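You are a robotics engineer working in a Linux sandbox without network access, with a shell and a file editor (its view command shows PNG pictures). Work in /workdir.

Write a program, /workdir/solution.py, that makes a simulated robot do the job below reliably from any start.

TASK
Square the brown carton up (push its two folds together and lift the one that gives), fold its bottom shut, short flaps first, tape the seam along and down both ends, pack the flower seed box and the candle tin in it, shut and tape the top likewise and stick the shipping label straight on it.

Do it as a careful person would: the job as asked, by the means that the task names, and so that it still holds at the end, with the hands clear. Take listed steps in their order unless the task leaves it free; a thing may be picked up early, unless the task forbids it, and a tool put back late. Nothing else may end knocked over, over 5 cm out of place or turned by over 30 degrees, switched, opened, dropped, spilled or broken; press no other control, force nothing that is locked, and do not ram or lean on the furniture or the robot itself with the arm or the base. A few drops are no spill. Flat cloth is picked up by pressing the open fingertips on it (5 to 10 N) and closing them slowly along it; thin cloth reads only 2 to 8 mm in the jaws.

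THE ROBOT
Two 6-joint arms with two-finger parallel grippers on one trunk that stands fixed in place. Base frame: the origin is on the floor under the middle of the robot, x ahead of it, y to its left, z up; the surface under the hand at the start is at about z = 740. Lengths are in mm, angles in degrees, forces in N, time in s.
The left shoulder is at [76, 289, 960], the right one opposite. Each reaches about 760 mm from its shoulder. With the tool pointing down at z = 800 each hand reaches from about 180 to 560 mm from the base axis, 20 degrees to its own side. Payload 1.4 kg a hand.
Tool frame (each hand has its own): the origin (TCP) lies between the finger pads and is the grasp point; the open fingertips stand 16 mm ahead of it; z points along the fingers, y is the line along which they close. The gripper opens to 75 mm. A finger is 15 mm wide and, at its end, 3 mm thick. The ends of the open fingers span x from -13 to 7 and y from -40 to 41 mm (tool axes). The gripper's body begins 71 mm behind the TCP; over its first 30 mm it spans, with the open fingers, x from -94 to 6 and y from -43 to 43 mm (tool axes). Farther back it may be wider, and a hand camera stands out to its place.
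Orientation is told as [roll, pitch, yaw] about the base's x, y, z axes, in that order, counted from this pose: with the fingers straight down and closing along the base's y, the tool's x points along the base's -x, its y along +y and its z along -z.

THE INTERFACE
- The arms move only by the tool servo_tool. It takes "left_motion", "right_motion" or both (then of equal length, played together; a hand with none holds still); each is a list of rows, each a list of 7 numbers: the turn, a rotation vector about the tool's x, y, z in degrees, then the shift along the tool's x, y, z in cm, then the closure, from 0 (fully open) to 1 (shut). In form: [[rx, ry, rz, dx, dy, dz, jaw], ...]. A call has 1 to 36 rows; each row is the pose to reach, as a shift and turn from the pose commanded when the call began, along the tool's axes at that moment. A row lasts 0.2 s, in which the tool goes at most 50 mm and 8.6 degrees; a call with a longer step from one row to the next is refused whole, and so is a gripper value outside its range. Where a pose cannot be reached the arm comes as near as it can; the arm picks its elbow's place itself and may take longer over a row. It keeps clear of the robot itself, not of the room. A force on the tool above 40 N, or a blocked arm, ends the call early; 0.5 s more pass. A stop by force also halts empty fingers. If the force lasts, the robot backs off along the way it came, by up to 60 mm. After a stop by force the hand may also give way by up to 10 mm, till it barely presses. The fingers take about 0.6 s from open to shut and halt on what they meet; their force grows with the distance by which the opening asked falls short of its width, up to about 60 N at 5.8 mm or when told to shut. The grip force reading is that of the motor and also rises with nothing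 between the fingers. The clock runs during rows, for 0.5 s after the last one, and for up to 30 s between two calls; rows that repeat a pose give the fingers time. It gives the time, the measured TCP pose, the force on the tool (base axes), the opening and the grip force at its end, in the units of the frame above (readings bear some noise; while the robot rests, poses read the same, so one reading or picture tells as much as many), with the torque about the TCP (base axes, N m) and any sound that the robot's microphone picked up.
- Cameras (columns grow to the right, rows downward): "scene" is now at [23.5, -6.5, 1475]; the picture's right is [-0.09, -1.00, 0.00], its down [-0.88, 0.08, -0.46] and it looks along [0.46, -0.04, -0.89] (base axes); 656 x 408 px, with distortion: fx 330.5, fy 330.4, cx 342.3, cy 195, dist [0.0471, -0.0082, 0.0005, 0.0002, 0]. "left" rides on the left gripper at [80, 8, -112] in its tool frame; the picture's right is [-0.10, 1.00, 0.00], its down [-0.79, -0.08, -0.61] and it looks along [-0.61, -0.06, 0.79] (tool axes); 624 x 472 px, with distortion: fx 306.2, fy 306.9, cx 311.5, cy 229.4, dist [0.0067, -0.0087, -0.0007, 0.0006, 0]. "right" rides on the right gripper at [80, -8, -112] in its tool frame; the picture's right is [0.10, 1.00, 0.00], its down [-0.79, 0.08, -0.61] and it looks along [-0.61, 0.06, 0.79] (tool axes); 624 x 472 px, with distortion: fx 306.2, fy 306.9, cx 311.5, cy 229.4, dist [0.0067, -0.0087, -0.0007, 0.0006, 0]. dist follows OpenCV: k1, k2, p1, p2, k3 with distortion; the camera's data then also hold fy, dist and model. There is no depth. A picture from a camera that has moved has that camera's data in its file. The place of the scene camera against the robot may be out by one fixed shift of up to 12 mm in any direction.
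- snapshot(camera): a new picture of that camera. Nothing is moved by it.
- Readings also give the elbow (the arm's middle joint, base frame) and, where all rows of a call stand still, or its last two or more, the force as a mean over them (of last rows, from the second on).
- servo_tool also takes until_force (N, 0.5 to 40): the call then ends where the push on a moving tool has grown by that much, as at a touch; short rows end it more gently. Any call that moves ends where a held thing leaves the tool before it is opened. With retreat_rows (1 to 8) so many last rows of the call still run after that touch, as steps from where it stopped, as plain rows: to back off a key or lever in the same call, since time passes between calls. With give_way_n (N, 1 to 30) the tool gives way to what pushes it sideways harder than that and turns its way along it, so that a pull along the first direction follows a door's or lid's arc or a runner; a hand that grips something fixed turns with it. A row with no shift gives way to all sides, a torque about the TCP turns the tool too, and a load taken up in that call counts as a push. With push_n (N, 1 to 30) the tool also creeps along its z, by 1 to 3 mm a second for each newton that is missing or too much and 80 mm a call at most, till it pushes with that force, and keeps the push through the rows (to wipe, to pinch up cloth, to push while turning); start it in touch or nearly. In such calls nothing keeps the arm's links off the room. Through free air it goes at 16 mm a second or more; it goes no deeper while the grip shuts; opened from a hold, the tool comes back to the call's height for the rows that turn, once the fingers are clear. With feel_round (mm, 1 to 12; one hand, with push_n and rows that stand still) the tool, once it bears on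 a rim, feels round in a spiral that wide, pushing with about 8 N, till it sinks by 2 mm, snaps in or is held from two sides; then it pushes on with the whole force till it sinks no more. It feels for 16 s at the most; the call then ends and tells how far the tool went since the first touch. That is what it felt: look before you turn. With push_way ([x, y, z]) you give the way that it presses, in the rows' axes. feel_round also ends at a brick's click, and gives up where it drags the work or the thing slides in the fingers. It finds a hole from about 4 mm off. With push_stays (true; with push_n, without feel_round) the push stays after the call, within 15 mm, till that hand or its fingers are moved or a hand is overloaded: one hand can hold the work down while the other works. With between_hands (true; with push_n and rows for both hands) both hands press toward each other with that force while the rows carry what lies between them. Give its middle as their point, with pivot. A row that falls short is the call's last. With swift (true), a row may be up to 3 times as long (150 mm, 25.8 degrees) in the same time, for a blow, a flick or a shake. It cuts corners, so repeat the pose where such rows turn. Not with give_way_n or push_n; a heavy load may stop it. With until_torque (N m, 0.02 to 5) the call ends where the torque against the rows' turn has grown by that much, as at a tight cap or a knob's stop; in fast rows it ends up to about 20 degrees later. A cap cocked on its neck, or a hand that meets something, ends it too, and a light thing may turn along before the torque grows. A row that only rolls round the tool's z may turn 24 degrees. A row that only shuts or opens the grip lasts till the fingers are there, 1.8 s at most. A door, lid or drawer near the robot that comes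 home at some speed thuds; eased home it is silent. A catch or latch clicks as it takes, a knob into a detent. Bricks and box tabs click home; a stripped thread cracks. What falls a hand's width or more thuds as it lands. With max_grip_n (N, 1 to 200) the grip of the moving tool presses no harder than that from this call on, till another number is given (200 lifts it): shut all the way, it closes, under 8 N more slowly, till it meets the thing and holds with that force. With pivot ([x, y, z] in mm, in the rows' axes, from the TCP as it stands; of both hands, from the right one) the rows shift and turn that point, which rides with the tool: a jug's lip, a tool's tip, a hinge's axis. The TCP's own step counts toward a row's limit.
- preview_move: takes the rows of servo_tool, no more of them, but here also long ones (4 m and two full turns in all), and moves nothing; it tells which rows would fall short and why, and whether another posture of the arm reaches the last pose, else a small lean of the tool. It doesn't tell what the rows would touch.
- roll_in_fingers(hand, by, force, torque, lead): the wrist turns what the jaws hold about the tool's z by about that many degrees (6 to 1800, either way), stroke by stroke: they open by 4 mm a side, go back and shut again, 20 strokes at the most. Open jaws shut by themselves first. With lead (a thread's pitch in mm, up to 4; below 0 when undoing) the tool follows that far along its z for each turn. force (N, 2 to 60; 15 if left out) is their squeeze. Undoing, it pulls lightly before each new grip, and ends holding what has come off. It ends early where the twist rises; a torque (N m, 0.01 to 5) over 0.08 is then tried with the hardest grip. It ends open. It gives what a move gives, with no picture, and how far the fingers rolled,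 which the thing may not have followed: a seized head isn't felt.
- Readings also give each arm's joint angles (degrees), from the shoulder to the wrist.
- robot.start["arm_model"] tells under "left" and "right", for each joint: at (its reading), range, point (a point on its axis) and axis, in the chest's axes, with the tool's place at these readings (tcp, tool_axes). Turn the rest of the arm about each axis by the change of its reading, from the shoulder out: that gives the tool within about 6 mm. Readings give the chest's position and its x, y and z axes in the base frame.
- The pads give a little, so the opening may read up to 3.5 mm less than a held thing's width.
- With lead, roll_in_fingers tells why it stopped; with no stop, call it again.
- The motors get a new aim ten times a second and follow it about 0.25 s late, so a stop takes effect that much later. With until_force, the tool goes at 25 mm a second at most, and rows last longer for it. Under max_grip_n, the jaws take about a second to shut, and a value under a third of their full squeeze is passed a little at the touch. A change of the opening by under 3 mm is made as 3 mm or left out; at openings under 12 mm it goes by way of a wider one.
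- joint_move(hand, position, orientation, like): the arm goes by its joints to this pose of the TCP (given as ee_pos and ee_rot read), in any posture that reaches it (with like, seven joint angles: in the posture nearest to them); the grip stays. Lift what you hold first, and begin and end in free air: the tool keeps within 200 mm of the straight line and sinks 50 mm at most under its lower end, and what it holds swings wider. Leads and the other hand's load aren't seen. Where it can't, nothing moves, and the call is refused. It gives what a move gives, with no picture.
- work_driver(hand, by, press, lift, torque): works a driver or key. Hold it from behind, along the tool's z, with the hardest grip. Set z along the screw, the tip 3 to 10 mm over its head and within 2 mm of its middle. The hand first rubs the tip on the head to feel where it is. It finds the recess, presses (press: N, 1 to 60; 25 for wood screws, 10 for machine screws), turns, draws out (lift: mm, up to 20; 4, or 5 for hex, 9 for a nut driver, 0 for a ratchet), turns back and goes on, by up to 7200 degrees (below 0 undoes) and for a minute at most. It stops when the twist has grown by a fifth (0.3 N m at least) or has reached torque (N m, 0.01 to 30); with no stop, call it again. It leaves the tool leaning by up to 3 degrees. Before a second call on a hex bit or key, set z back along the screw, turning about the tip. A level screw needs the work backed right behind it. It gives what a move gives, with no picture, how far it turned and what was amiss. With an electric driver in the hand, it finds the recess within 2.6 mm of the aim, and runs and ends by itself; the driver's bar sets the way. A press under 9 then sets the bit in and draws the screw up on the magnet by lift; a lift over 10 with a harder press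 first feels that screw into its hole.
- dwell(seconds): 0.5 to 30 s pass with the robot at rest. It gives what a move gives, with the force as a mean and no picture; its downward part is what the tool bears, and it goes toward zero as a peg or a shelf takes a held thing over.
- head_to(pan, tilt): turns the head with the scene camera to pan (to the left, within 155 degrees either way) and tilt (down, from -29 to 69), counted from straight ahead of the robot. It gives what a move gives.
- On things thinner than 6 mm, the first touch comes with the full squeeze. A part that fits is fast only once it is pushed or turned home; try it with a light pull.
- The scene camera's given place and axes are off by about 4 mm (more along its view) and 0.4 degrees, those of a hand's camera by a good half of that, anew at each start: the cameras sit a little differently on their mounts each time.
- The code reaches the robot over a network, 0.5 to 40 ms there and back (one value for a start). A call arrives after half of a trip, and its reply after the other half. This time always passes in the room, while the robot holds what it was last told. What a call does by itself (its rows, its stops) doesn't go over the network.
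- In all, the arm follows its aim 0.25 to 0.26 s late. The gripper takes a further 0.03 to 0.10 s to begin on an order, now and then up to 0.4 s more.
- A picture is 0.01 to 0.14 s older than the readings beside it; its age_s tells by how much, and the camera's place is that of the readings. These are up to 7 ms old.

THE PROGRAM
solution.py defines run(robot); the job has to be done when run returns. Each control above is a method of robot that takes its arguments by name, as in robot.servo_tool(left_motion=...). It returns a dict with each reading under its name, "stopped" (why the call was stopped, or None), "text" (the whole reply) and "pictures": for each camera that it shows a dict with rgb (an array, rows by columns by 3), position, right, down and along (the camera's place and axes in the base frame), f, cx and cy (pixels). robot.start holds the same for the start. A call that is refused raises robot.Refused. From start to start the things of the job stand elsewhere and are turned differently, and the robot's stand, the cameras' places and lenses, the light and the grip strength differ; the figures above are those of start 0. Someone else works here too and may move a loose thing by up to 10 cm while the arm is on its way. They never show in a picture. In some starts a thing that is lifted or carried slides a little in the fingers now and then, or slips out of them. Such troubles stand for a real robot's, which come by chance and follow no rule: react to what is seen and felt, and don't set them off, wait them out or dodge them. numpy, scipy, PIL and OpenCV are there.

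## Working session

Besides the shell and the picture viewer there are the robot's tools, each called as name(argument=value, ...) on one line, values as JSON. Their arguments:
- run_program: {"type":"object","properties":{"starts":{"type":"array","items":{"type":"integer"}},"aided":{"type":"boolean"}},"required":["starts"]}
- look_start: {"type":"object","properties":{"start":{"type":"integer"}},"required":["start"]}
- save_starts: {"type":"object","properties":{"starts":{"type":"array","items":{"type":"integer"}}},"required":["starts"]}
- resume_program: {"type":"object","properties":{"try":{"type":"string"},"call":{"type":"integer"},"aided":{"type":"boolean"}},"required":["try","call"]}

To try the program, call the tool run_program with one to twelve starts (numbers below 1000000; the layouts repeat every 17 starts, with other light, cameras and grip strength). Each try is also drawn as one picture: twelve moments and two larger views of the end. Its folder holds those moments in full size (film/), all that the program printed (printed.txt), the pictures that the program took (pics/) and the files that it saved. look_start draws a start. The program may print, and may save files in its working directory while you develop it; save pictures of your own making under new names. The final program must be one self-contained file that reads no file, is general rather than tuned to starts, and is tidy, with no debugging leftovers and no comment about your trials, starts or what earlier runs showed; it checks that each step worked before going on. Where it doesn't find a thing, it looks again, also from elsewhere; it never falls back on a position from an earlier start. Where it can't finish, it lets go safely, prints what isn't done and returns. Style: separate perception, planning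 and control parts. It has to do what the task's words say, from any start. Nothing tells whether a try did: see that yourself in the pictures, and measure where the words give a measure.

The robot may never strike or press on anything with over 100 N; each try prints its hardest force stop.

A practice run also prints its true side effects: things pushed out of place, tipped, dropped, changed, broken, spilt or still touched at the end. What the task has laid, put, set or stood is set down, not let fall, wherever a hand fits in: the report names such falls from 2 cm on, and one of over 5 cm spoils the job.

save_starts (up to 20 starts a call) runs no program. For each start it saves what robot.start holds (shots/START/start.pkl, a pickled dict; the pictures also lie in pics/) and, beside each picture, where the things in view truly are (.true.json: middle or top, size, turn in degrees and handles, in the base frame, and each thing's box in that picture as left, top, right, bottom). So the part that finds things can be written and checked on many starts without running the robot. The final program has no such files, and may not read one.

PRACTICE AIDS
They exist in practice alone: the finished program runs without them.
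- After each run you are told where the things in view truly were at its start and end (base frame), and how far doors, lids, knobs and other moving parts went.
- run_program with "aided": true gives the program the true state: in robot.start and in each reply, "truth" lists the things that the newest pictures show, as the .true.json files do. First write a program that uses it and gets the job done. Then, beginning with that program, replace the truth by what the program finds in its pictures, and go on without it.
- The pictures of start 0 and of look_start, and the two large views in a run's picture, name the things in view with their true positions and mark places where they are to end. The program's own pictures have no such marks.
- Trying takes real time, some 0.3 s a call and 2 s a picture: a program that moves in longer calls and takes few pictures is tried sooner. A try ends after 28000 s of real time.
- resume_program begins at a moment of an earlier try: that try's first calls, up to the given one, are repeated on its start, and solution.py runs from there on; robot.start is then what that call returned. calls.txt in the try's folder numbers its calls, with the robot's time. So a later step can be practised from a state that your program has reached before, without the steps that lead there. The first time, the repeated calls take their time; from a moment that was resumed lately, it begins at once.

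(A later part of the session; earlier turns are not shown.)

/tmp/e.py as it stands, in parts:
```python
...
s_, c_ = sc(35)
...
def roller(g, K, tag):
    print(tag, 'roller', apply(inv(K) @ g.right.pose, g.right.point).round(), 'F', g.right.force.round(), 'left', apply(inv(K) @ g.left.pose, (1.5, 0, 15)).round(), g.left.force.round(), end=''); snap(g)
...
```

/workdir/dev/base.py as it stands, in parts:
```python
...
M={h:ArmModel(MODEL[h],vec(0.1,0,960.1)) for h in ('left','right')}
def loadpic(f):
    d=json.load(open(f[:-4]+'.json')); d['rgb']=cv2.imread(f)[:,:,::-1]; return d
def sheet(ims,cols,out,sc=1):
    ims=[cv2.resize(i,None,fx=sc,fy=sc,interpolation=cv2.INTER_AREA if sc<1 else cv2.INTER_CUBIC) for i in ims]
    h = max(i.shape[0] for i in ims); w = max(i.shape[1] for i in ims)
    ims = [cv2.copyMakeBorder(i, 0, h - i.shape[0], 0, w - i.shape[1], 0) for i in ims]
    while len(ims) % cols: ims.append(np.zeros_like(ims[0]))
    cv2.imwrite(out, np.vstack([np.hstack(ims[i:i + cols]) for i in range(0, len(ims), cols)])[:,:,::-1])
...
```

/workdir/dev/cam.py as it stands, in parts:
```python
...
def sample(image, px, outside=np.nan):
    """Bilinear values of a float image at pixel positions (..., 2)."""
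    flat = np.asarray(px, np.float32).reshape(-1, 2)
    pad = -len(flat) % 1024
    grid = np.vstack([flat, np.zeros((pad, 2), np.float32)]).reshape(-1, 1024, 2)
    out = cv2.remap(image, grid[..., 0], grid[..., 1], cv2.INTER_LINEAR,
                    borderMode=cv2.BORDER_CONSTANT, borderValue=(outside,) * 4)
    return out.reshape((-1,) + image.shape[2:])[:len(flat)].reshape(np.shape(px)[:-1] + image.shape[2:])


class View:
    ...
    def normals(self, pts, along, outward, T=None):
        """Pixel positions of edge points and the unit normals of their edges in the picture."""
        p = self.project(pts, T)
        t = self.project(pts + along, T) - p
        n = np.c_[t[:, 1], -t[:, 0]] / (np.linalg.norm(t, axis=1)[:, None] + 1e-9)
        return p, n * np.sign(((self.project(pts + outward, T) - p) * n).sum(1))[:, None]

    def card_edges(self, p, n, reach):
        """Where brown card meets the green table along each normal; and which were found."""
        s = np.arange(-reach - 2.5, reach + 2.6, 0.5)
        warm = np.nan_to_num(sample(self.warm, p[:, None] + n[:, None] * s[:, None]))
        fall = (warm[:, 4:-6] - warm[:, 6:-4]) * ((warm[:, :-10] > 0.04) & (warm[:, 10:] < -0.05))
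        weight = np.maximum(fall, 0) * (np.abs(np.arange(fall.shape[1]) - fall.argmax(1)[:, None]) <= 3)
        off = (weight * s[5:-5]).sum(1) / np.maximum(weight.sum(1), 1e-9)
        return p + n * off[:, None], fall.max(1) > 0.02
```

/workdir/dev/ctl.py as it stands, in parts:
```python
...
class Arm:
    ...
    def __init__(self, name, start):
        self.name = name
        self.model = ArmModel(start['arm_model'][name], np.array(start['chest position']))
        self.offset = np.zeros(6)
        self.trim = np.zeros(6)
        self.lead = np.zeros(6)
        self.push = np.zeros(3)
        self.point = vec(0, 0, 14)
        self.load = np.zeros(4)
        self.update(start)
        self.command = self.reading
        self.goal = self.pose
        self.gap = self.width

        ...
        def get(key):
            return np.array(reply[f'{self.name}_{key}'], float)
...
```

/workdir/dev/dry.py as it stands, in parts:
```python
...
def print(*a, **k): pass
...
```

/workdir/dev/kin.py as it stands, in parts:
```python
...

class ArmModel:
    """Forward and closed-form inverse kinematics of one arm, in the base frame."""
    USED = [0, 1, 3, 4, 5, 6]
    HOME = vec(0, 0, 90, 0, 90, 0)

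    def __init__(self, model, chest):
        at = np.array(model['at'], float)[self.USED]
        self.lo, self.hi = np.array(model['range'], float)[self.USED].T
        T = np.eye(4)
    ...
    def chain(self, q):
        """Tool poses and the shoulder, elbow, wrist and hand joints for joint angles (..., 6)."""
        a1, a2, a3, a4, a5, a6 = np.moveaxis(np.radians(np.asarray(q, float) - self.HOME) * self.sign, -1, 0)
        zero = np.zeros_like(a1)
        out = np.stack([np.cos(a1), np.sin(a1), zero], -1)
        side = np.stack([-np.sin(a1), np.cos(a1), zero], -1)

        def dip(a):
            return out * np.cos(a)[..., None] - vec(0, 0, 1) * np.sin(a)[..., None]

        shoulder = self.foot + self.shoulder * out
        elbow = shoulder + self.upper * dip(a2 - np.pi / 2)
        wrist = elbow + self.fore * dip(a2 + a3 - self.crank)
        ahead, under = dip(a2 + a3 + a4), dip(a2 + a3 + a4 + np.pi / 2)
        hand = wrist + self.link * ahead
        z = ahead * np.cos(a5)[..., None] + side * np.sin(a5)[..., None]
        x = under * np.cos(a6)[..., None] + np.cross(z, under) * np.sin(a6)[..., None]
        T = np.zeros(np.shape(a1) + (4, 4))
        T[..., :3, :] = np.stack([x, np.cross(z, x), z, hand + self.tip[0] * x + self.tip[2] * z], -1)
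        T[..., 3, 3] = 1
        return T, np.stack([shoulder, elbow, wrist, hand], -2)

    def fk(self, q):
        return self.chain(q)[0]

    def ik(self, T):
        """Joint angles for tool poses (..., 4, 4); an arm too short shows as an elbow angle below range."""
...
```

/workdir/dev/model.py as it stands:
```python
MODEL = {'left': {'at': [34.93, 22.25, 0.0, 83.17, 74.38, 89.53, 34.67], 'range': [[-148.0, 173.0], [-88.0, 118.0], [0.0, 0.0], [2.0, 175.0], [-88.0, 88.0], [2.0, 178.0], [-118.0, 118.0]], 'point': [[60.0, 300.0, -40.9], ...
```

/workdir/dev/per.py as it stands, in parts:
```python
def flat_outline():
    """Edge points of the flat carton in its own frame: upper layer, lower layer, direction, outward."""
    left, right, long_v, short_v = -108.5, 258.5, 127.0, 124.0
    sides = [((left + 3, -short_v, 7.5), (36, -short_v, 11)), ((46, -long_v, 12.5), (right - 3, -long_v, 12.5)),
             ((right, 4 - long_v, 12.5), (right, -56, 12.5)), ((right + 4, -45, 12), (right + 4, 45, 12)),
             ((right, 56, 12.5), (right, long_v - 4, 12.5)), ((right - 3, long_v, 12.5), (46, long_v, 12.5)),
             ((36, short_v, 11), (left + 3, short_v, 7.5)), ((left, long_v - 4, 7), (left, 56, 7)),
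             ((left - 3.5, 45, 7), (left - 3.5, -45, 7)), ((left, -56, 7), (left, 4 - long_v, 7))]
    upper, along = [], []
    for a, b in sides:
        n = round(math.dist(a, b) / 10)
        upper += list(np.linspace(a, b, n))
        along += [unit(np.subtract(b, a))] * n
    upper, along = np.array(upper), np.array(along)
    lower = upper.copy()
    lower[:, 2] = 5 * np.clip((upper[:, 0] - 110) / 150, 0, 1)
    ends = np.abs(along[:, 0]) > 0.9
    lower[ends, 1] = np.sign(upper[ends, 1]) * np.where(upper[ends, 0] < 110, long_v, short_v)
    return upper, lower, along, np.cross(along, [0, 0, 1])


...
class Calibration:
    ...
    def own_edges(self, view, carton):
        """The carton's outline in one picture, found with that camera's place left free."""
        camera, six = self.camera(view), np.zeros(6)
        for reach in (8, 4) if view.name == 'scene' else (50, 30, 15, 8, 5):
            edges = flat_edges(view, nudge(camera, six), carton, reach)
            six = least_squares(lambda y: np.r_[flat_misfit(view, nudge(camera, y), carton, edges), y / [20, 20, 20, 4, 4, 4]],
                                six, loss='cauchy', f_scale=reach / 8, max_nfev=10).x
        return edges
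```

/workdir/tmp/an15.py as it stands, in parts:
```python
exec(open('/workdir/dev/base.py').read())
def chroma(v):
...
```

```bash
mkdir -p /workdir/src; cd /workdir/src; cat > a_geometry.py <<'E'
"""Makes up a flat carton, packs it, tapes it shut and labels it, with two arms.

The parts: geometry, perception, planning, control, and the job itself. Lengths are in mm, angles in
degrees, forces in N. A frame or pose is a 4 x 4 matrix in the robot's base frame.
"""
import copy
import math
from functools import cached_property
from itertools import product

import cv2
import numpy as np
from scipy import ndimage
from scipy.optimize import least_squares, minimize
from scipy.spatial.transform import Rotation

# ======================================================================================== geometry

TABLE = 740.0
HANDS = ('left', 'right')
SIDE = dict(left=1, right=-1)
OTHER = dict(left='right', right='left')
OPENING = 75.0
X, Y, Z = np.eye(3)
BASE = np.eye(4)


class Trouble(Exception):
    """A step did not go as it should."""


def vec(*a):
    return np.array(a, float)


def unit(v):
    v = np.asarray(v, float)
    return v / np.linalg.norm(v)


def sincos(a):
    return math.sin(math.radians(a)), math.cos(math.radians(a))


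def wrap(a, period=360):
    return (a + period / 2) % period - period / 2


def rotv(v):
    """Rotation matrix of a rotation vector."""
    return cv2.Rodrigues(np.radians(np.asarray(v, float)))[0]


def logr(R):
    """Rotation vector of a rotation matrix."""
    return np.degrees(Rotation.from_matrix(R).as_rotvec())


def rx(a):
    return rotv([a, 0, 0])


def ry(a):
    return rotv([0, a, 0])


def rz(a):
    return rotv([0, 0, a])


def pose(p, R):
    T = np.eye(4)
    T[:3, :3] = R
    T[:3, 3] = p
    return T


def inv(T):
    return pose(-T[:3, :3].T @ T[:3, 3], T[:3, :3].T)


def apply(T, points):
    return np.asarray(points, float) @ T[:3, :3].T + T[:3, 3]


def shift(x, y, z):
    return pose([x, y, z], np.eye(3))


def spin(yaw):
    return pose([0, 0, 0], rz(yaw))


def on_table(x, y, yaw):
    return pose([x, y, TABLE], rz(yaw))


def yaw_of(T):
    return math.degrees(math.atan2(T[1, 0], T[0, 0]))


def place_of(T):
    return vec(T[0, 3], T[1, 3], yaw_of(T))


def facing(T, yaw, period=180):
    """The frame of a symmetric thing, turned so that it heads as nearly as it can along yaw."""
    return T @ spin(wrap(yaw_of(T) - yaw, period) + yaw - yaw_of(T))


def apart(A, B, reach=100.0):
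    """How far two frames differ, a turn counted by what it does at that reach."""
    return np.linalg.norm(A[:3, 3] - B[:3, 3]) + reach * np.linalg.norm(A[:3, :3] - B[:3, :3]) / math.sqrt(2)


def nudge(T, six):
    return T @ pose(six[:3], rotv(six[3:]))


def from_rpy(r):
    return rz(r[2]) @ ry(r[1]) @ rx(r[0]) @ np.diag([-1.0, 1.0, -1.0])


def to_rpy(R):
    return Rotation.from_matrix(R @ np.diag([-1.0, 1.0, -1.0])).as_euler('xyz', degrees=True)


def aim(z, x_hint):
    """Tool axes with the fingers along z and the camera's side toward x_hint."""
    z = unit(z)
    x = unit(np.asarray(x_hint, float) - z * np.dot(x_hint, z))
    return np.column_stack([x, np.cross(z, x), z])


def blend(A, B, s):
    R = A[:3, :3] @ rotv(s * logr(A[:3, :3].T @ B[:3, :3]))
    return pose(A[:3, 3] + s * (B[:3, 3] - A[:3, 3]), R)


def line(A, B, step=40.0, turn=7.0, rows=0):
    """Poses from A (left out) to B, one for each row."""
    n = max(1, rows, math.ceil(np.linalg.norm(B[:3, 3] - A[:3, 3]) / step),
            math.ceil(np.linalg.norm(logr(A[:3, :3].T @ B[:3, :3])) / turn))
    return [blend(A, B, (i + 1) / n) for i in range(n)]


def corners(low, high):
    return np.array(list(product(*zip(low, high))), float)


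def cylinder(x, y, radius, low, high):
    a = np.radians(np.arange(0, 360, 15))
    return np.vstack([np.c_[x + radius * np.cos(a), y + radius * np.sin(a), np.full(24, z)] for z in (low, high)])


E
python3 - <<'E'
s=open('/workdir/dev/kin.py').read()
open('/workdir/src/a_geometry.py','a').write(s[s.index('class ArmModel'):].replace("np.pi / 2","math.pi / 2").rstrip()+'''

    def longer(self, extra):
        """The same arm with a longer tool."""
        other = copy.copy(self)
        other.tip = self.tip + extra * Z
        return other


''')
E
cat > b_perception.py <<'E'
# ====================================================================================== perception

LONG, SHORT, WALL, CARD = 223.0, 153.0, 101.0, 3.5
SHORT_HINGE, LONG_HINGE, SHORT_TIP, LONG_TIP = 47.0, 50.5, 124.0, 127.0
CLOSED_END = LONG_HINGE + CARD / 2
ROLLER = vec(141, -51, 28)
FEEDER_TOP = 75.0


def sample(image, px, outside=np.nan):
    """Bilinear values of a float image at pixel positions (..., 2)."""
    flat = np.asarray(px, np.float32).reshape(-1, 2)
    grid = np.vstack([flat, np.zeros((-len(flat) % 1024, 2), np.float32)]).reshape(-1, 1024, 2)
    out = cv2.remap(image, grid[..., 0], grid[..., 1], cv2.INTER_LINEAR,
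                    borderMode=cv2.BORDER_CONSTANT, borderValue=outside)
    return out.ravel()[:len(flat)].reshape(np.shape(px)[:-1])


class View:
    """A picture with its camera: projects points, casts rays and tells what its pixels look like."""

    def __init__(self, picture, name, tool=None):
        self.name, self.tool = name, tool
        self.rgb = np.ascontiguousarray(picture['rgb'], np.uint8)
        self.K = np.array([[picture['f'], 0, picture['cx']], [0, picture.get('fy', picture['f']), picture['cy']], [0, 0, 1.0]])
        self.dist = np.array(picture.get('dist', np.zeros(5)), float)
        U, _, Vt = np.linalg.svd(np.column_stack([picture['right'], picture['down'], picture['along']]))
        self.T = self.told = pose(picture['position'], U @ Vt)
        self.smooth = cv2.GaussianBlur(self.rgb.astype(np.float32), (0, 0), 0.7)
        r, g, _ = np.moveaxis(self.smooth, -1, 0)
        self.warm = (r - g) / (r + g + 10)
        self.hidden = np.zeros(self.warm.shape, np.uint8)

    @cached_property
    def tones(self):
        """Redness, blueness and brightness on a log scale, counted from those of the green table."""
        r, g, b = np.moveaxis(np.log(self.smooth + 4), -1, 0)
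        tones = np.stack([r - g, b - g, g])
        table = (np.abs(tones[0] + 0.25) < 0.1) & (np.abs(tones[1] + 0.12) < 0.08) & (g > 3.8)
        usual = np.median(tones[:, table], axis=1) if table.sum() > 3000 else vec(-0.24, -0.12, 4.7)
        return (tones - usual[:, None, None]).astype(np.float32)

    @cached_property
    def maps(self):
        """For each kind of surface, from -1 where a pixel is not of it to 1 where it is; 0 where the robot hides it."""
        red, blue, light = self.tones
        brown = 0.35 * red - 0.94 * blue
        tint = np.hypot(red, blue)
        neutral = 1.6 - np.hypot(red - 0.24, blue - 0.09) / 0.14
        paper = cv2.morphologyEx(light, cv2.MORPH_CLOSE, np.ones((5, 5) if self.name == 'scene' else (9, 9), np.uint8))
        shares = dict(card=np.minimum(red / 0.45, brown / 0.3), thing=tint / 0.23, table=1 - tint / 0.23,
                      green=np.minimum(-red / 0.12, -blue / 0.14), yellow=(-blue - 0.2) / 0.8,
                      tape=np.minimum((brown - 0.3) / 0.26, (red - 0.3) / 0.2),
                      pale=np.minimum(paper / 0.55, neutral + 0.5), dark=np.minimum(-light / 0.55, neutral + 0.3))
        return {name: np.clip(2 * share - 1, -1, 1) * (self.hidden == 0) for name, share in shares.items()}

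    def hide(self, solids):
        for solid in solids:
            ahead = solid[(solid - self.T[:3, 3]) @ self.T[:3, 2] > 20]
            if len(ahead) > 2:
                cv2.fillConvexPoly(self.hidden, cv2.convexHull(self.project(ahead).round().astype(np.int32)), 1)

    def project(self, points, T=None):
        T = self.T if T is None else T
        c = (np.asarray(points, float) - T[:3, 3]) @ T[:3, :3]
        z = np.maximum(c[..., 2], 1.0)
        x, y = c[..., 0] / z, c[..., 1] / z
        r2 = np.minimum(x * x + y * y, 4.0)
        k1, k2, p1, p2, k3 = self.dist
        g = 1 + r2 * (k1 + r2 * (k2 + r2 * k3))
        xd = x * g + 2 * p1 * x * y + p2 * (r2 + 2 * x * x)
        yd = y * g + p1 * (r2 + 2 * y * y) + 2 * p2 * x * y
        return np.stack([self.K[0, 0] * xd + self.K[0, 2], self.K[1, 1] * yd + self.K[1, 2]], -1)

    def on_level(self, px, height):
        """Where the rays of these pixels are at that height over the table."""
        flat = cv2.undistortPoints(np.asarray(px, float).reshape(-1, 1, 2), self.K, self.dist).reshape(-1, 2)
        rays = np.c_[flat, np.ones(len(flat))] @ self.T[:3, :3].T
        return self.T[:3, 3] + rays * ((TABLE + height - self.T[2, 3]) / np.minimum(rays[:, 2], -1e-3))[:, None]

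    def read(self, kind, points):
        return sample(self.maps[kind], self.project(points), 0)

    def blobs(self, kind, height, least):
        """Middles of the patches of one kind that are at least that wide, taken to lie at that height."""
        mask = cv2.morphologyEx((self.maps[kind] > 0).astype(np.uint8), cv2.MORPH_CLOSE, np.ones((5, 5), np.uint8))
        _, _, stats, centres = cv2.connectedComponentsWithStats(mask)
        places = self.on_level(centres, height)
        widths = np.sqrt(stats[:, cv2.CC_STAT_AREA]) * ((places - self.T[:3, 3]) @ self.T[:3, 2]) / self.K[0, 0]
        near = (np.abs(places[:, 0] - 500) < 350) & (np.abs(places[:, 1]) < 850)
        return places[1:][((widths > least) & near)[1:]]

    def normals(self, points, along, outward, T):
        """Pixel positions of edge points and the unit normals of their edges in the picture."""
        p = self.project(points, T)
        t = self.project(points + along, T) - p
        n = np.c_[t[:, 1], -t[:, 0]] / (np.linalg.norm(t, axis=1)[:, None] + 1e-9)
        return p, n * np.sign(((self.project(points + outward, T) - p) * n).sum(1))[:, None]

    def card_edges(self, p, n, reach):
        """Where brown card meets the green table along each normal; and which were found."""
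        s = np.arange(-reach - 2.5, reach + 2.6, 0.5)
        warm = np.nan_to_num(sample(self.warm, p[:, None] + n[:, None] * s[:, None]))
        fall = (warm[:, 4:-6] - warm[:, 6:-4]) * ((warm[:, :-10] > 0.04) & (warm[:, 10:] < -0.05))
        weight = np.maximum(fall, 0) * (np.abs(np.arange(fall.shape[1]) - fall.argmax(1)[:, None]) <= 3)
        off = (weight * s[5:-5]).sum(1) / np.maximum(weight.sum(1), 1e-9)
        return p + n * off[:, None], fall.max(1) > 0.02


# Shapes: each gives, for the kinds of surface that it shows, convex solids in a frame on the table.

def carton_solids(corner=90.0, upper=(0, 0, 0, 0), lower=(0, 0, 0, 0)):
    """Walls and flaps about the carton's middle, x along its long side; flaps from the +x wall on, to the left."""
    s, c = sincos(corner)
    along, across = LONG / 2 * X, SHORT / 2 * vec(c, s, 0)
    posts = [along - across, along + across, across - along, -along - across]
    solids = []
    for i in range(4):
        a, b = posts[i], posts[(i + 1) % 4]
        way = unit(b - a)
        out = vec(way[1], -way[0], 0)
        hinge, tip = (LONG_HINGE, LONG_TIP) if i % 2 else (SHORT_HINGE, SHORT_TIP)
        solids.append(np.array([p + z * Z + t * out for p in (a, b) for z in (-hinge, hinge) for t in (-CARD / 2, CARD / 2)]))
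        for sign, angle in ((1, upper[i]), (-1, lower[i])):
            sine, cosine = sincos(angle)
            reach, face = sign * cosine * Z - sine * out, sign * sine * Z + cosine * out
            solids.append(np.array([p + sign * hinge * Z + r * reach + t * face for p in (a + 3 * way, b - 3 * way)
                                    for r in (0, tip - hinge) for t in (-CARD / 2, CARD / 2)]))
    return solids


def flat_shape():
    return dict(card=[corners((-110, -126, 0), (260, 126, 10))])


def lying_shape(corner=90.0):
    """The open tube on a long wall; the frame lies under that wall's middle, x along the tube."""
    s, c = sincos(corner)
    middle = pose((0, -SHORT / 2 * c, (SHORT * s + CARD) / 2), np.column_stack([-Y, Z, -X]))
    return dict(card=[apply(middle, solid) for solid in carton_solids(corner)])


def standing_shape(taped):
    """The carton with its tube upright, on open flaps or on its taped bottom; x along the seam."""
    def shape(corner=90.0, short=0.0, left=0.0, right=0.0):
        solids = carton_solids(corner, (short, left, short, right), (90,) * 4 if taped else (0,) * 4)
        return dict(card=[solid + (CLOSED_END if taped else LONG_TIP) * Z for solid in solids])
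    return shape


def tumbled_shape():
    """The carton on an end wall, its open top toward -x; the frame lies under that wall's middle."""
    middle = pose((0, 0, (LONG + CARD) / 2), np.column_stack([Z, Y, -X]))
    return dict(card=[apply(middle, solid) for solid in carton_solids(90, (0,) * 4, (90,) * 4)])


def box_shape():
    return dict(thing=[corners((-42.5, -21, 0), (42.5, 21, 40))], green=[corners((-42.5, -21, 39), (42.5, 21, 40))])


def tin_shape():
    return dict(thing=[cylinder(0, 0, 27.5, 0, 42)], yellow=[cylinder(0, 0, 25, 41, 42)])


def gun_shape():
    """The tape gun on its side, x from the handle to the roller."""
    handle, roll = corners((-153, -27, 16), (-25, -6, 42)), cylinder(39, 8, 54.5, 5, 53)
    return dict(thing=[handle, roll, cylinder(*ROLLER[:2], 12, 2, 54)], card=[roll],
                green=[handle, cylinder(39, 8, 37, 53, 54)])


def label_shape(height):
    return lambda: dict(pale=[corners((-57, -38, height), (57, 38, height))])


def feeder_shape():
    """The label on its feeder, in the label's frame; it overhangs toward -x."""
    return dict(pale=label_shape(FEEDER_TOP)()['pale'], thing=[corners((-33, -60, 0), (85, 60, FEEDER_TOP))],
                dark=[corners((-30, side * 41, FEEDER_TOP), (85, side * 60, FEEDER_TOP)) for side in (-1, 1)])


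def poster_shape():
    """The foot of the leaning poster and the table before it."""
    foot = np.array([(x, y, z) for x, z in ((0, 0), (12, 30)) for y in (-210, 210)], float)
    return dict(pale=[foot], table=[corners((-20, -210, 0), (0, 210, 0))])


class Match:
    """Scores a shape against a part of a picture."""

    def __init__(self, view, shape, frame, margin):
        self.view = view
        layers = shape()
        points = apply(frame, np.vstack([solid for solids in layers.values() for solid in solids]))
        px = view.project(np.vstack([points + margin * d for d in (X, -X, Y, -Y)]))
        size = vec(*view.warm.shape[::-1])
        self.low = np.clip(px.min(0), 0, size - 8)
        span = np.clip(px.max(0), self.low + 7, size - 1) - self.low
        self.zoom = min(4.0, 420 / span.max())
        warp = np.c_[self.zoom * np.eye(2), -self.zoom * self.low]
        size = tuple(int(n) for n in span * self.zoom)
        self.maps = {kind: cv2.warpAffine(view.maps[kind], warp, size) for kind in layers}

    def masks(self, layers, frame):
        for kind, solids in layers.items():
            mask = np.zeros(self.maps[kind].shape, np.uint8)
            px = (self.view.project(apply(frame, np.vstack(solids))) - self.low) * self.zoom * 16
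            for outline in np.split(px.clip(-1e6, 1e6).astype(np.int32), np.cumsum([len(s) for s in solids[:-1]])):
                cv2.fillConvexPoly(mask, cv2.convexHull(outline), 1, shift=4)
            yield self.maps[kind], mask

    def score(self, layers, frame):
        return sum(cv2.mean(image, mask)[0] * cv2.countNonZero(mask) for image, mask in self.masks(layers, frame))

    def quality(self, layers, frame):
        """Near 1 where the shape's first layer is filled and the picture shows no more of that kind round it."""
        inside, rims = [], []
        for image, mask in self.masks(layers, frame):
            rim = cv2.dilate(mask, np.ones((15, 15), np.uint8)) - cv2.dilate(mask, np.ones((5, 5), np.uint8))
            seen = (image != 0).astype(np.uint8)
            enough = cv2.countNonZero(mask & seen) > 0.3 * max(cv2.countNonZero(mask), 50)
            inside.append(cv2.mean(image, mask & seen)[0] if enough else -1)
            rims.append(cv2.mean(image, rim & seen)[0])
        return 0.5 * inside[0] + 0.2 * np.mean(inside) - 0.3 * rims[0]


class Seen:
    """A shape as it was found: its frame, its other parameters and how well it fits."""

    def __init__(self, frame, extra, quality):
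        self.frame, self.extra, self.quality = frame, extra, quality


def refine(view, shape, frame, extra=(), spread=(), margin=40.0):
    """Fits a shape's place on the table, and its other parameters, from a guess nearby."""
    start, scale = np.r_[0.0, 0.0, 0.0, extra], np.r_[8.0, 8.0, 5.0, spread]
    match = Match(view, lambda: shape(*extra), frame, margin)
    fixed = shape(*extra)
    weight = 0.001 * max(match.score(fixed, frame), 1.0)

    def state(y):
        x = start + y * scale
        return shape(*x[3:]) if len(extra) else fixed, frame @ pose((x[0], x[1], 0), rz(x[2]))

    y = np.zeros(len(start))
    for width in (1.5, -0.5):
        y = minimize(lambda y: weight * (y[3:] @ y[3:]) - match.score(*state(y)), y, method='Nelder-Mead',
                     options=dict(initial_simplex=y + np.vstack([0 * y, width * np.eye(len(y))]),
                                  xatol=0.03, fatol=np.inf, maxfev=60 * len(y))).x
    return Seen(state(y)[1], (start + y * scale)[3:], match.quality(*state(y)))


def search(view, shape, frames, extra=(), spread=()):
    """The best fit of a shape, starting from the most promising of these frames."""
    layers = shape(*extra)
    probes = {kind: np.vstack([s.mean(0) + 0.7 * (s[::len(s) // 8 or 1] - s.mean(0)) for s in solids])
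              for kind, solids in layers.items()}
    frames = np.array(frames).reshape(-1, 4, 4)
    if not len(frames):
        return Seen(None, extra, -1.0)
    scores = sum(view.read(kind, np.einsum('fij,nj->fni', frames[:, :3, :3], p) + frames[:, None, :3, 3]).mean(1)
                 for kind, p in probes.items())
    tries = []
    for i in np.argsort(-scores)[:400]:
        if len(tries) < 3 and all(apart(frames[i], frame, 60) > 35 for frame in tries):
            tries.append(frames[i])
    best = max((refine(view, shape, frame) if not len(extra) else refine(view, lambda: layers, frame) for frame in tries),
               key=lambda seen: seen.quality)
    return refine(view, shape, best.frame, extra, spread)


def around(places, reach, step, yaws):
    """Frames on the table in a grid round each place."""
    k = np.arange(-reach, reach + 1, step)
    turns = [on_table(0, 0, yaw) for yaw in yaws]
    return [shift(p[0] + x, p[1] + y, 0) @ turn for p in places for x in k for y in k for turn in turns]


def find_box(view):
    return search(view, box_shape, around(view.blobs('green', 40, 30), 8, 8, range(0, 180, 15)))


def find_tin(view):
    return search(view, tin_shape, around(view.blobs('yellow', 36, 22), 8, 8, [0]))


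def find_gun(view):
    cores = around(view.blobs('green', 54, 35), 6, 6, range(-90, 91, 6))
    return search(view, gun_shape, [frame @ shift(-39, -8, 0) for frame in cores])


def find_feeder(view):
    return search(view, feeder_shape, around(view.blobs('dark', 60, 40), 60, 10, range(-60, 61, 12)))


def find_poster(view):
    """The poster's frame, under the middle of its foot, or None."""
    xs, ys = np.arange(480, 950, 5.0), np.arange(-450, 250, 20.0)
    frames = [on_table(x, y, yaw) for x in xs for y in ys for yaw in (-8, 0, 8)]
    seen = search(view, poster_shape, frames)
    return seen.frame if seen.quality > 0.2 else None


def tape_share(view, points, beside):
    """The share of these points that are browner than the card beside them."""
    red, blue, _ = view.tones
    brown = 0.35 * red - 0.94 * blue
    on, off = sample(brown, view.project(points)), sample(brown, view.project(beside))
    return np.mean(on > np.nanmedian(off) + 0.06)


class TableMap:
    """How far each place on the table is from its edge and from anything that stands on it."""
    CELL, LOW = 5.0, vec(100, -900)

    def __init__(self, view, ignored):
        xs, ys = np.arange(self.LOW[0], 950, self.CELL), np.arange(self.LOW[1], 700, self.CELL)
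        grid = np.stack(np.broadcast_arrays(xs[:, None], ys[None], TABLE), -1)
        bare = cv2.blur(view.read('table', grid), (3, 3)) > 0
        cover = np.zeros(view.warm.shape, np.uint8)
        for solid in ignored:
            cv2.fillConvexPoly(cover, cv2.convexHull(view.project(solid).round().astype(np.int32)), 1)
        cover = cv2.dilate(cover, np.ones((9, 9), np.uint8)).astype(np.float32)
        top = cv2.convexHull(cv2.findNonZero(ndimage.binary_opening(bare, iterations=3).astype(np.uint8)))
        within = cv2.fillConvexPoly(np.zeros(bare.shape, np.uint8), top, 1) > 0
        free = (bare | (sample(cover, view.project(grid), 0) > 0.5)) & within
        self.free = ndimage.distance_transform_edt(free) * self.CELL
        self.inside = ndimage.distance_transform_edt(within) * self.CELL

    def look_up(self, field, points):
        index = (np.asarray(points, float)[..., :2] - self.LOW) / self.CELL
        return ndimage.map_coordinates(field, np.moveaxis(index, -1, 0), order=1)

    def room(self, points):
        return self.look_up(self.free, points)

    def from_edge(self, points):
        return self.look_up(self.inside, points)


# The flat carton is the target by which the arms and the cameras are calibrated.

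def flat_outline():
    """Edge points of the flat carton in its own frame: upper layer, lower layer, direction, outward."""
    left, right = -108.5, 258.5
    sides = [((left + 3, -SHORT_TIP, 7.5), (36, -SHORT_TIP, 11)), ((46, -LONG_TIP, 12.5), (right - 3, -LONG_TIP, 12.5)),
             ((right, 4 - LONG_TIP, 12.5), (right, -56, 12.5)), ((right + 4, -45, 12), (right + 4, 45, 12)),
             ((right, 56, 12.5), (right, LONG_TIP - 4, 12.5)), ((right - 3, LONG_TIP, 12.5), (46, LONG_TIP, 12.5)),
             ((36, SHORT_TIP, 11), (left + 3, SHORT_TIP, 7.5)), ((left, LONG_TIP - 4, 7), (left, 56, 7)),
             ((left - 3.5, 45, 7), (left - 3.5, -45, 7)), ((left, -56, 7), (left, 4 - LONG_TIP, 7))]
    upper, along = [], []
    for a, b in sides:
        n = round(math.dist(a, b) / 10)
        upper += list(np.linspace(a, b, n))
        along += [unit(np.subtract(b, a))] * n
    upper, along = np.array(upper), np.array(along)
    lower = upper.copy()
    lower[:, 2] = 5 * np.clip((upper[:, 0] - 110) / 150, 0, 1)
    ends = np.abs(along[:, 0]) > 0.9
    lower[ends, 1] = np.sign(upper[ends, 1]) * np.where(upper[ends, 0] < 110, LONG_TIP, SHORT_TIP)
    return upper, lower, along, np.cross(along, Z)


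FLAT = flat_outline()


def flat_edges(view, camera, carton, reach):
    upper, _, along, outward = FLAT
    R = carton[:3, :3]
    p, n = view.normals(apply(carton, upper), along @ R.T, outward @ R.T, camera)
    found, ok = view.card_edges(p, n, reach)
    return found[ok], n[ok], ok


def flat_misfit(view, camera, carton, edges):
    found, n, ok = edges
    return np.maximum(*[((view.project(apply(carton, layer[ok]), camera) - found) * n).sum(1) for layer in FLAT[:2]])


def find_flat_carton(view):
    """The flat carton: its frame lies under the lower long wall's middle, x toward the fold that lifts."""
    middles = around([(450, -180)], 300, 15, range(-150, -29, 6))
    seen = search(view, flat_shape, [frame @ shift(-75, 0, 0) for frame in middles])
    x = place_of(seen.frame)
    for reach in (6, 3) if seen.quality > 0.5 else ():
        edges = flat_edges(view, view.T, on_table(*x), reach)
        if len(edges[0]) > 30:
            x = least_squares(lambda y: flat_misfit(view, view.T, on_table(*y), edges), x, loss='cauchy').x
    return Seen(on_table(*x), (), seen.quality)


FINGERTIPS = np.array([(2.5, -38.6, 14), (2.5, 38.6, 14)])


def find_fingertips(views):
    """Pixel positions of the open fingertips, which stay put in a hand's pictures; None if they are not clear."""
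    grey = np.max([view.smooth.mean(-1) for view in views], 0)
    k = np.arange(-16, 16.1, 0.25)
    tips = []
    for expected in views[0].project(apply(views[0].tool, FINGERTIPS), views[0].told):
        grid = np.stack(np.meshgrid(k, k), -1) + expected
        patch = sample(grey, grid)
        _, labels = cv2.connectedComponents((patch < np.percentile(patch, (3, 60)).mean()).astype(np.uint8))
        if not labels[-1].any():
            return None
        finger = grid[labels == np.bincount(labels[-1][labels[-1] > 0]).argmax()]
        tips.append(finger[:400].mean(0))
    return np.array(tips)


class Calibration:
    """Joint offsets, tool lengths and the cameras' mounts, from pictures of the flat carton."""
    ARM = [2.5] * 6 + [2.0, 2.0, 4.0, 0.25, 0.25, 0.25] + [2.0]
    SPREAD = np.array(ARM + ARM + [8, 8, 10, 0.4, 0.4, 0.4])
    USUAL_LENGTH = -3.5

    def __init__(self, models):
        self.models = models
        self.x = np.zeros(len(self.SPREAD))
        self.batches, self.tips = [], {}

    def part(self, hand, x=None):
        """One arm's joint offsets, its camera's shift and turn, and its tool's extra length."""
        part = (self.x if x is None else x)[13 * HANDS.index(hand):]
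        return part[:6], part[6:12], part[12] + self.USUAL_LENGTH

    def camera(self, view, x=None):
        x = self.x if x is None else x
        if view.name == 'scene':
            return nudge(view.told, x[26:32])
        offset, mount, length = self.part(view.name, x)
        model = self.models[view.name]
        return nudge(model.fk(model.ik(view.tool) + offset) @ shift(0, 0, length) @ inv(view.tool) @ view.told, mount)

    def add(self, views, carton):
        """Takes in pictures of the carton at one place; gives that place and the median misfit in pixels."""
        for hand in HANDS:
            own = [view for view in views if view.name == hand]
            tips = find_fingertips(own) if len(own) > 2 else None
            if tips is not None:
                self.tips[hand] = own[0], tips
        self.batches.append([views, place_of(carton), [self.own_edges(view, carton) for view in views]])
        scale = np.r_[self.SPREAD, [30, 30, 5] * len(self.batches)]
        y = np.r_[self.x / self.SPREAD, np.zeros(3 * len(self.batches))]
        for blur in (5.0, 1.5, 1.0):
            y = least_squares(lambda y: np.r_[self.residual(y * scale, blur), y], y, max_nfev=10).x
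            self.x, moves = (y * scale)[:32], (y * scale)[32:].reshape(-1, 3)
            carton = on_table(*(self.batches[-1][1] + moves[-1]))
            self.batches[-1][2] = [flat_edges(view, self.camera(view), carton, 3 + 1.5 * blur) for view in views]
        misfits = self.misfits(y * scale)[-len(views):]
        for batch, move in zip(self.batches, moves):
            batch[1] = batch[1] + move
        return carton, np.median([np.median(np.abs(r)) if len(r) > 15 else 9.0 for r in misfits])

    def misfits(self, x):
        return [flat_misfit(view, self.camera(view, x), on_table(*(place + move)), found)
                for (views, place, edges), move in zip(self.batches, x[32:].reshape(-1, 3))
                for view, found in zip(views, edges)]

    def residual(self, x, blur):
        r = np.concatenate(self.misfits(x))
        tips = [(view.project(apply(view.tool, FINGERTIPS), nudge(view.told, self.part(hand, x)[1])) - px).ravel() / 0.8
                for hand, (view, px) in self.tips.items()]
        return np.concatenate([np.sign(r) * blur * np.sqrt(np.log1p((r / blur) ** 2)) / 3] + tips)

    def own_edges(self, view, carton):
        """The carton's outline in one picture, found with that camera's place left free."""
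        camera, six = self.camera(view), np.zeros(6)
        for reach in (8, 4) if view.name == 'scene' else (50, 30, 15, 8, 5):
            edges = flat_edges(view, nudge(camera, six), carton, reach)
            six = least_squares(lambda y: np.r_[flat_misfit(view, nudge(camera, y), carton, edges), y / [20, 20, 20, 4, 4, 4]],
                                six, loss='cauchy', f_scale=reach / 8, max_nfev=10).x
        return edges


E
cat > /workdir/dev/off.py <<'E'
import pickle, json, glob, sys, os, time
for f in sorted(glob.glob('/workdir/src/[a-e]_*.py')): exec(compile(open(f).read(), f, 'exec'))
exec(open('/workdir/dev/model.py').read())
np.set_printoptions(precision=1,suppress=True,linewidth=170)
M={h:ArmModel(MODEL[h],vec(0.1,0,960.1)) for h in HANDS}
_b=open('/workdir/dev/base.py').read(); exec(_b[_b.index('def loadpic'):])
def draw(v,items,zoom=1,box=None):
    im=cv2.resize(v.rgb,None,fx=zoom,fy=zoom,interpolation=cv2.INTER_CUBIC)
    for layers,frame in items:
        for kind,solids in layers.items():
            m=np.zeros(im.shape[:2],np.uint8)
            for s in solids: cv2.fillConvexPoly(m,cv2.convexHull((((v.project(apply(frame,s))+.5)*zoom-.5)*16).astype(np.int32)),1,shift=4)
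            im[(m-cv2.erode(m,np.ones((3,3),np.uint8),borderValue=1))>0]=dict(card=(255,0,0),thing=(0,0,255),green=(255,255,0)).get(kind,(255,0,255))
    if box is not None: im=im[int(box[1]*zoom):int(box[3]*zoom),int(box[0]*zoom):int(box[2]*zoom)]
    return im.copy()
def crop(v,layers,frame,size=330,pad=12):
    p=v.project(apply(frame,np.vstack([s for ss in layers.values() for s in ss]))); c=(p.min(0)+p.max(0))/2; r=np.ptp(p,axis=0).max()/2+pad
    lo=np.maximum(c-r,0); return draw(v,[(layers,frame)],size/2/r,(*lo,*(lo+2*r)))
E
cat > /workdir/tmp/p1.py <<'E'
exec(open('/workdir/dev/off.py').read())
ims=[]
for s in (0,1,3,5,6,9,10,14,15):
    log,r,th=pickle.load(open(f'/workdir/runs/007_start{s}/log.pkl','rb'))
    t=time.time(); sv=View(r['pictures']['scene'],'scene')
    C=find_flat_carton(sv); t1=time.time()-t
    views=[sv]+[View(l['pic'],l['h'],pose(l['last'][l['h']+'_ee_pos'],from_rpy(l['last'][l['h']+'_ee_rot']))) for l in log]
    views=[v for v in views if v.name=='scene' or M[v.name].ik(v.tool)[2]>55 or s in (0,6,9,10,14,15)]
    cal=Calibration(M); C2,mis=cal.add(views,C.frame); sv.T=cal.camera(sv); t2=time.time()-t
    tr=lambda n:vec(*th[n]['centre'][:2],th[n]['yaw']) if n in th else vec(0,0,0)
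    F=dict(box=find_box(sv),tin=find_tin(sv),gun=find_gun(sv),lab=find_feeder(sv)); P=find_poster(sv)
    err=lambda k,n,d=0:(lambda e:vec(e[0],e[1],wrap(e[2]+d,180)))(place_of(F[k].frame)-tr(n))
    print(s,'C',place_of(C2)-tr('brown carton'),f'{mis:.2f}','box',err('box','flower seed box'),'tin',err('tin','candle tin')[:2],'gun',err('gun',[n for n in th if 'gun' in n or 'dispenser' in n][0]) if any('gun' in n or 'dispenser' in n for n in th) else None,'lab',err('lab','shipping label',90),'q',[round(x.quality,2) for x in (C,*F.values())],place_of(P).round() if P is not None else None,f't {t1:.0f} {t2:.0f} {time.time()-t:.0f}')
    if s in (0,14): ims+=[crop(sv,f(),F[k].frame,260) for k,f in (('box',box_shape),('tin',tin_shape),('gun',gun_shape),('lab',feeder_shape))]+[crop(sv,poster_shape(),P,400)[70:330]]
sheet(ims,5,'/workdir/tmp/a.png')
E
python3 /workdir/tmp/p1.py
```

```text
0 C [-2.6 -2.2 -0.7] 0.55 box [-1.5 -0.3 -0.1] tin [-2.  -1.2] gun [-5.2 -3.4  0.4] lab [-2.  -2.6 -0.1] q [np.float64(0.83), np.float64(0.62), np.float64(0.77), np.float64(0.61), np.float64(0.85)] [ 658. -115.   -4.] t 1 5 6
1 C [11.4  2.6  0.1] 0.43 box [10.5  3.2  0. ] tin [12.6  4. ] gun [10.9  1.7  1.2] lab [11.2  4.5  0.4] q [np.float64(0.78), np.float64(0.75), np.float64(0.71), np.float64(0.59), np.float64(0.85)] [ 774. -352.   13.] t 1 3 4
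3 C [ 1.5 -5.5 -1. ] 0.34 box [ 2.1 -2.5 -1.4] tin [ 4.3 -4.4] gun [-2.5 -7.5 -0. ] lab [ 6.4 -5.5 -0.3] q [np.float64(0.83), np.float64(0.75), np.float64(0.74), np.float64(0.68), np.float64(0.8)] [ 702. -182.    4.] t 0 4 5
5 C [ 0.9 -6.2 -0.4] 0.31 box [ 1.  -3.2 -0.5] tin [ 4.2 -4.7] gun [ -2.5 -10.    0.4] lab [ 1.8 -5.6  0.2] q [np.float64(0.83), np.float64(0.71), np.float64(0.75), np.float64(0.66), np.float64(0.87)] [ 797. -406.    7.] t 0 4 5
6 C [  7.7 -10.8  -1.2] 0.60 box [ 5.8 -8.7  0.5] tin [ 7.3 -9.5] gun [  7.  -14.3  -0.5] lab [ 6.8 -8.3  0.2] q [np.float64(0.79), np.float64(0.72), np.float64(0.75), np.float64(0.63), np.float64(0.87)] [ 624. -190.   -5.] t 1 6 7
9 C [-5.2 -0.6 -1. ] 0.49 box [-5.3  2.4  0.1] tin [-4.8  2.9] gun [-7.7 -3.5  0.6] lab [-4.8  1.  -1.2] q [np.float64(0.81), np.float64(0.74), np.float64(0.74), np.float64(0.62), np.float64(0.85)] [ 785. -244.    4.] t 0 5 6
10 C [ 8.6 -7.2  0.3] 0.51 box [ 8.5 -6.2  0.4] tin [ 8.5 -6.6] gun [ 7.8 -8.7  1.1] lab [ 8.4 -7.   0.1] q [np.float64(0.81), np.float64(0.7), np.float64(0.73), np.float64(0.63), np.float64(0.85)] [ 674. -170.    3.] t 0 6 6
14 C [ 3.2 -2.3  0.3] 0.35 box [4.1 1.3 1.6] tin [4.  0.5] gun [ 3.3 -5.   0.7] lab [5.7 0.  0.8] q [np.float64(0.77), np.float64(0.77), np.float64(0.73), np.float64(0.62), np.float64(0.89)] None t 1 5 6Traceback (most recent call last):
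  File "/workdir/tmp/p1.py", line 14, in <module>
    if s in (0,14): ims+=[crop(sv,f(),F[k].frame,260) for k,f in (('box',box_shape),('tin',tin_shape),('gun',gun_shape),('lab',feeder_shape))]+[crop(sv,poster_shape(),P,400)[70:330]]
                                                                                                                                                ~~~~^^^^^^^^^^^^^^^^^^^^^^^^^
  File "<string>", line 17, in crop
  File "/workdir/src/a_geometry.py", line 83, in apply
    return np.asarray(points, float) @ T[:3, :3].T + T[:3, 3]
                                       ~^^^^^^^^
TypeError: 'NoneType' object is not subscriptable
```

View /workdir/tmp/a.png

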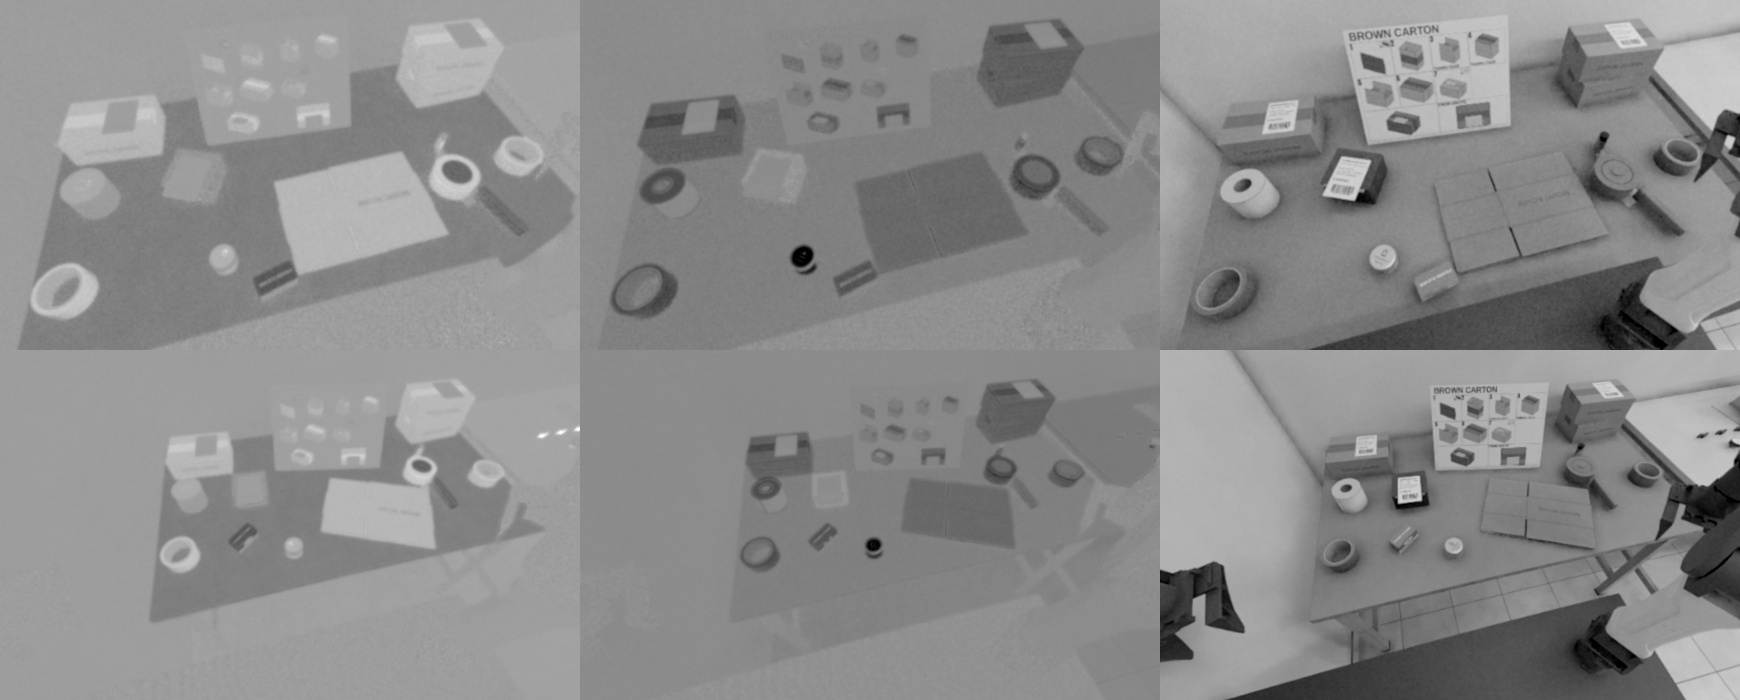

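```bash
cat > /workdir/tmp/p2.py <<'E'
exec(open('/workdir/dev/off.py').read())
for s in (0,6,9,10,14,15,1,3,5):
    log,r,th=pickle.load(open(f'/workdir/runs/007_start{s}/log.pkl','rb'))
    sv=View(r['pictures']['scene'],'scene'); C=find_flat_carton(sv)
    views=[sv]+[View(l['pic'],l['h'],pose(l['last'][l['h']+'_ee_pos'],from_rpy(l['last'][l['h']+'_ee_rot']))) for l in log]
    views=[v for v in views if v.name=='scene' or M[v.name].ik(v.tool)[2]>55 or s in (0,6,9,10,14,15)]
    cal=Calibration(M); C2,mis=cal.add(views,C.frame)
    tr=vec(*th['brown carton']['centre'][:2],th['brown carton']['yaw']); 
    c2=copy.deepcopy(cal); c2.batches[0][1]=tr; sc=np.r_[cal.SPREAD,.5,.5,.3]
    f=lambda y:np.r_[c2.residual(y*sc,1.0),y]
    o=least_squares(f,np.r_[cal.x/cal.SPREAD,0,0,0]); x=o.x*sc; Ct=on_table(*(tr+x[32:]))
    r0=np.r_[cal.residual(np.r_[cal.x,0,0,0],1.0),cal.x/cal.SPREAD]
    out=[]
    for h in HANDS:
        for p in ((tr[0]-30,tr[1]-30,770),(tr[0]-30,tr[1]-30,950)):
            T=pose(p,rz(-40 if h=='left' else 20)@ry(55)@aim(X,-Z)); a,_,l=cal.part(h); b,_,l2=cal.part(h,x)
            q=M[h].longer(l).ik(C2@inv(Ct)@T)-a; out.append(M[h].longer(l2).fk(q+b)[:3,3]-T[:3,3])
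    print(s,place_of(C2)-tr,f'chi {r0@r0:.0f} {2*o.cost:.0f}',*[e.round() for e in out],'len',round(cal.part('left')[2],1),round(cal.part('right')[2],1),round(cal.part('left',x)[2],1),round(cal.part('right',x)[2],1),'S',x[26:29].round())
E
python3 /workdir/tmp/p2.py
```

```text
0 [-2.6 -2.2 -0.7] chi 68 76 [ 0. -0.  0.] [ 0. -0.  0.] [ 0.  1. -0.] [-1.  0.  0.] len -4.2 -4.4 -4.3 -2.6 S [-1.  9.  1.]
6 [  7.7 -10.8  -1.2] chi 118 135 [10. -3.  1.] [ -7.  27. -13.] [ 0.  1. -0.] [ 1.  1. -1.] len -5.2 -3.8 -5.2 -4.5 S [ 1.  8. -6.]
9 [-5.2 -0.6 -1. ] chi 76 89 [-48.  77.  -6.] [-78. 124. -54.] [-3.  1.  1.] [-3.  1. -0.] len -4.7 -2.1 -3.6 -0.2 S [ 2.  3. -3.]
10 [ 8.6 -7.2  0.3] chi 110 130 [ 6. -2.  3.] [ 7. -4.  4.] [-1.  1.  0.] [-0.  1. -3.] len -4.1 -4.4 -4.1 -4.5 S [-2. -5.  7.]
14 [ 3.2 -2.3  0.3] chi 60 66 [-187.  286.  -14.] [-229.  351. -126.] [ 1. -1. -0.] [ 2. -1.  0.] len -3.7 -1.4 -4.6 -3.1 S [-3.  0.  6.]
15 [5.8 2.3 0.2] chi 80 92 [1. 1. 0.] [ 1.  1. -0.] [ 3.  1. -0.] [3. 1. 1.] len -3.6 -3.8 -4.1 -6.0 S [-0.  4. 11.]
1 [11.4  2.6  0.1] chi 42 71 [-54.  90.  -4.] [-85. 140. -57.] [ 5. -2. -1.] [ 6. -2.  0.] len -3.5 -1.4 -3.6 -6.5 S [ 0. -0.  6.]
3 [ 1.5 -5.5 -1. ] chi 41 44 [-35.  53.  -1.] [-64.  99. -42.] [ 0. -0.  0.] [ 0. -0.  0.] len -3.6 -1.9 -3.8 -2.2 S [-3.  0. 10.]
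5 [ 0.9 -6.2 -0.4] chi 58 61 [-5.  8. -0.] [-31.  45. -23.] [-1. -0.  0.] [-1. -0. -0.] len -4.8 -0.7 -5.1 -0.5 S [ 6. -1.  5.]
```

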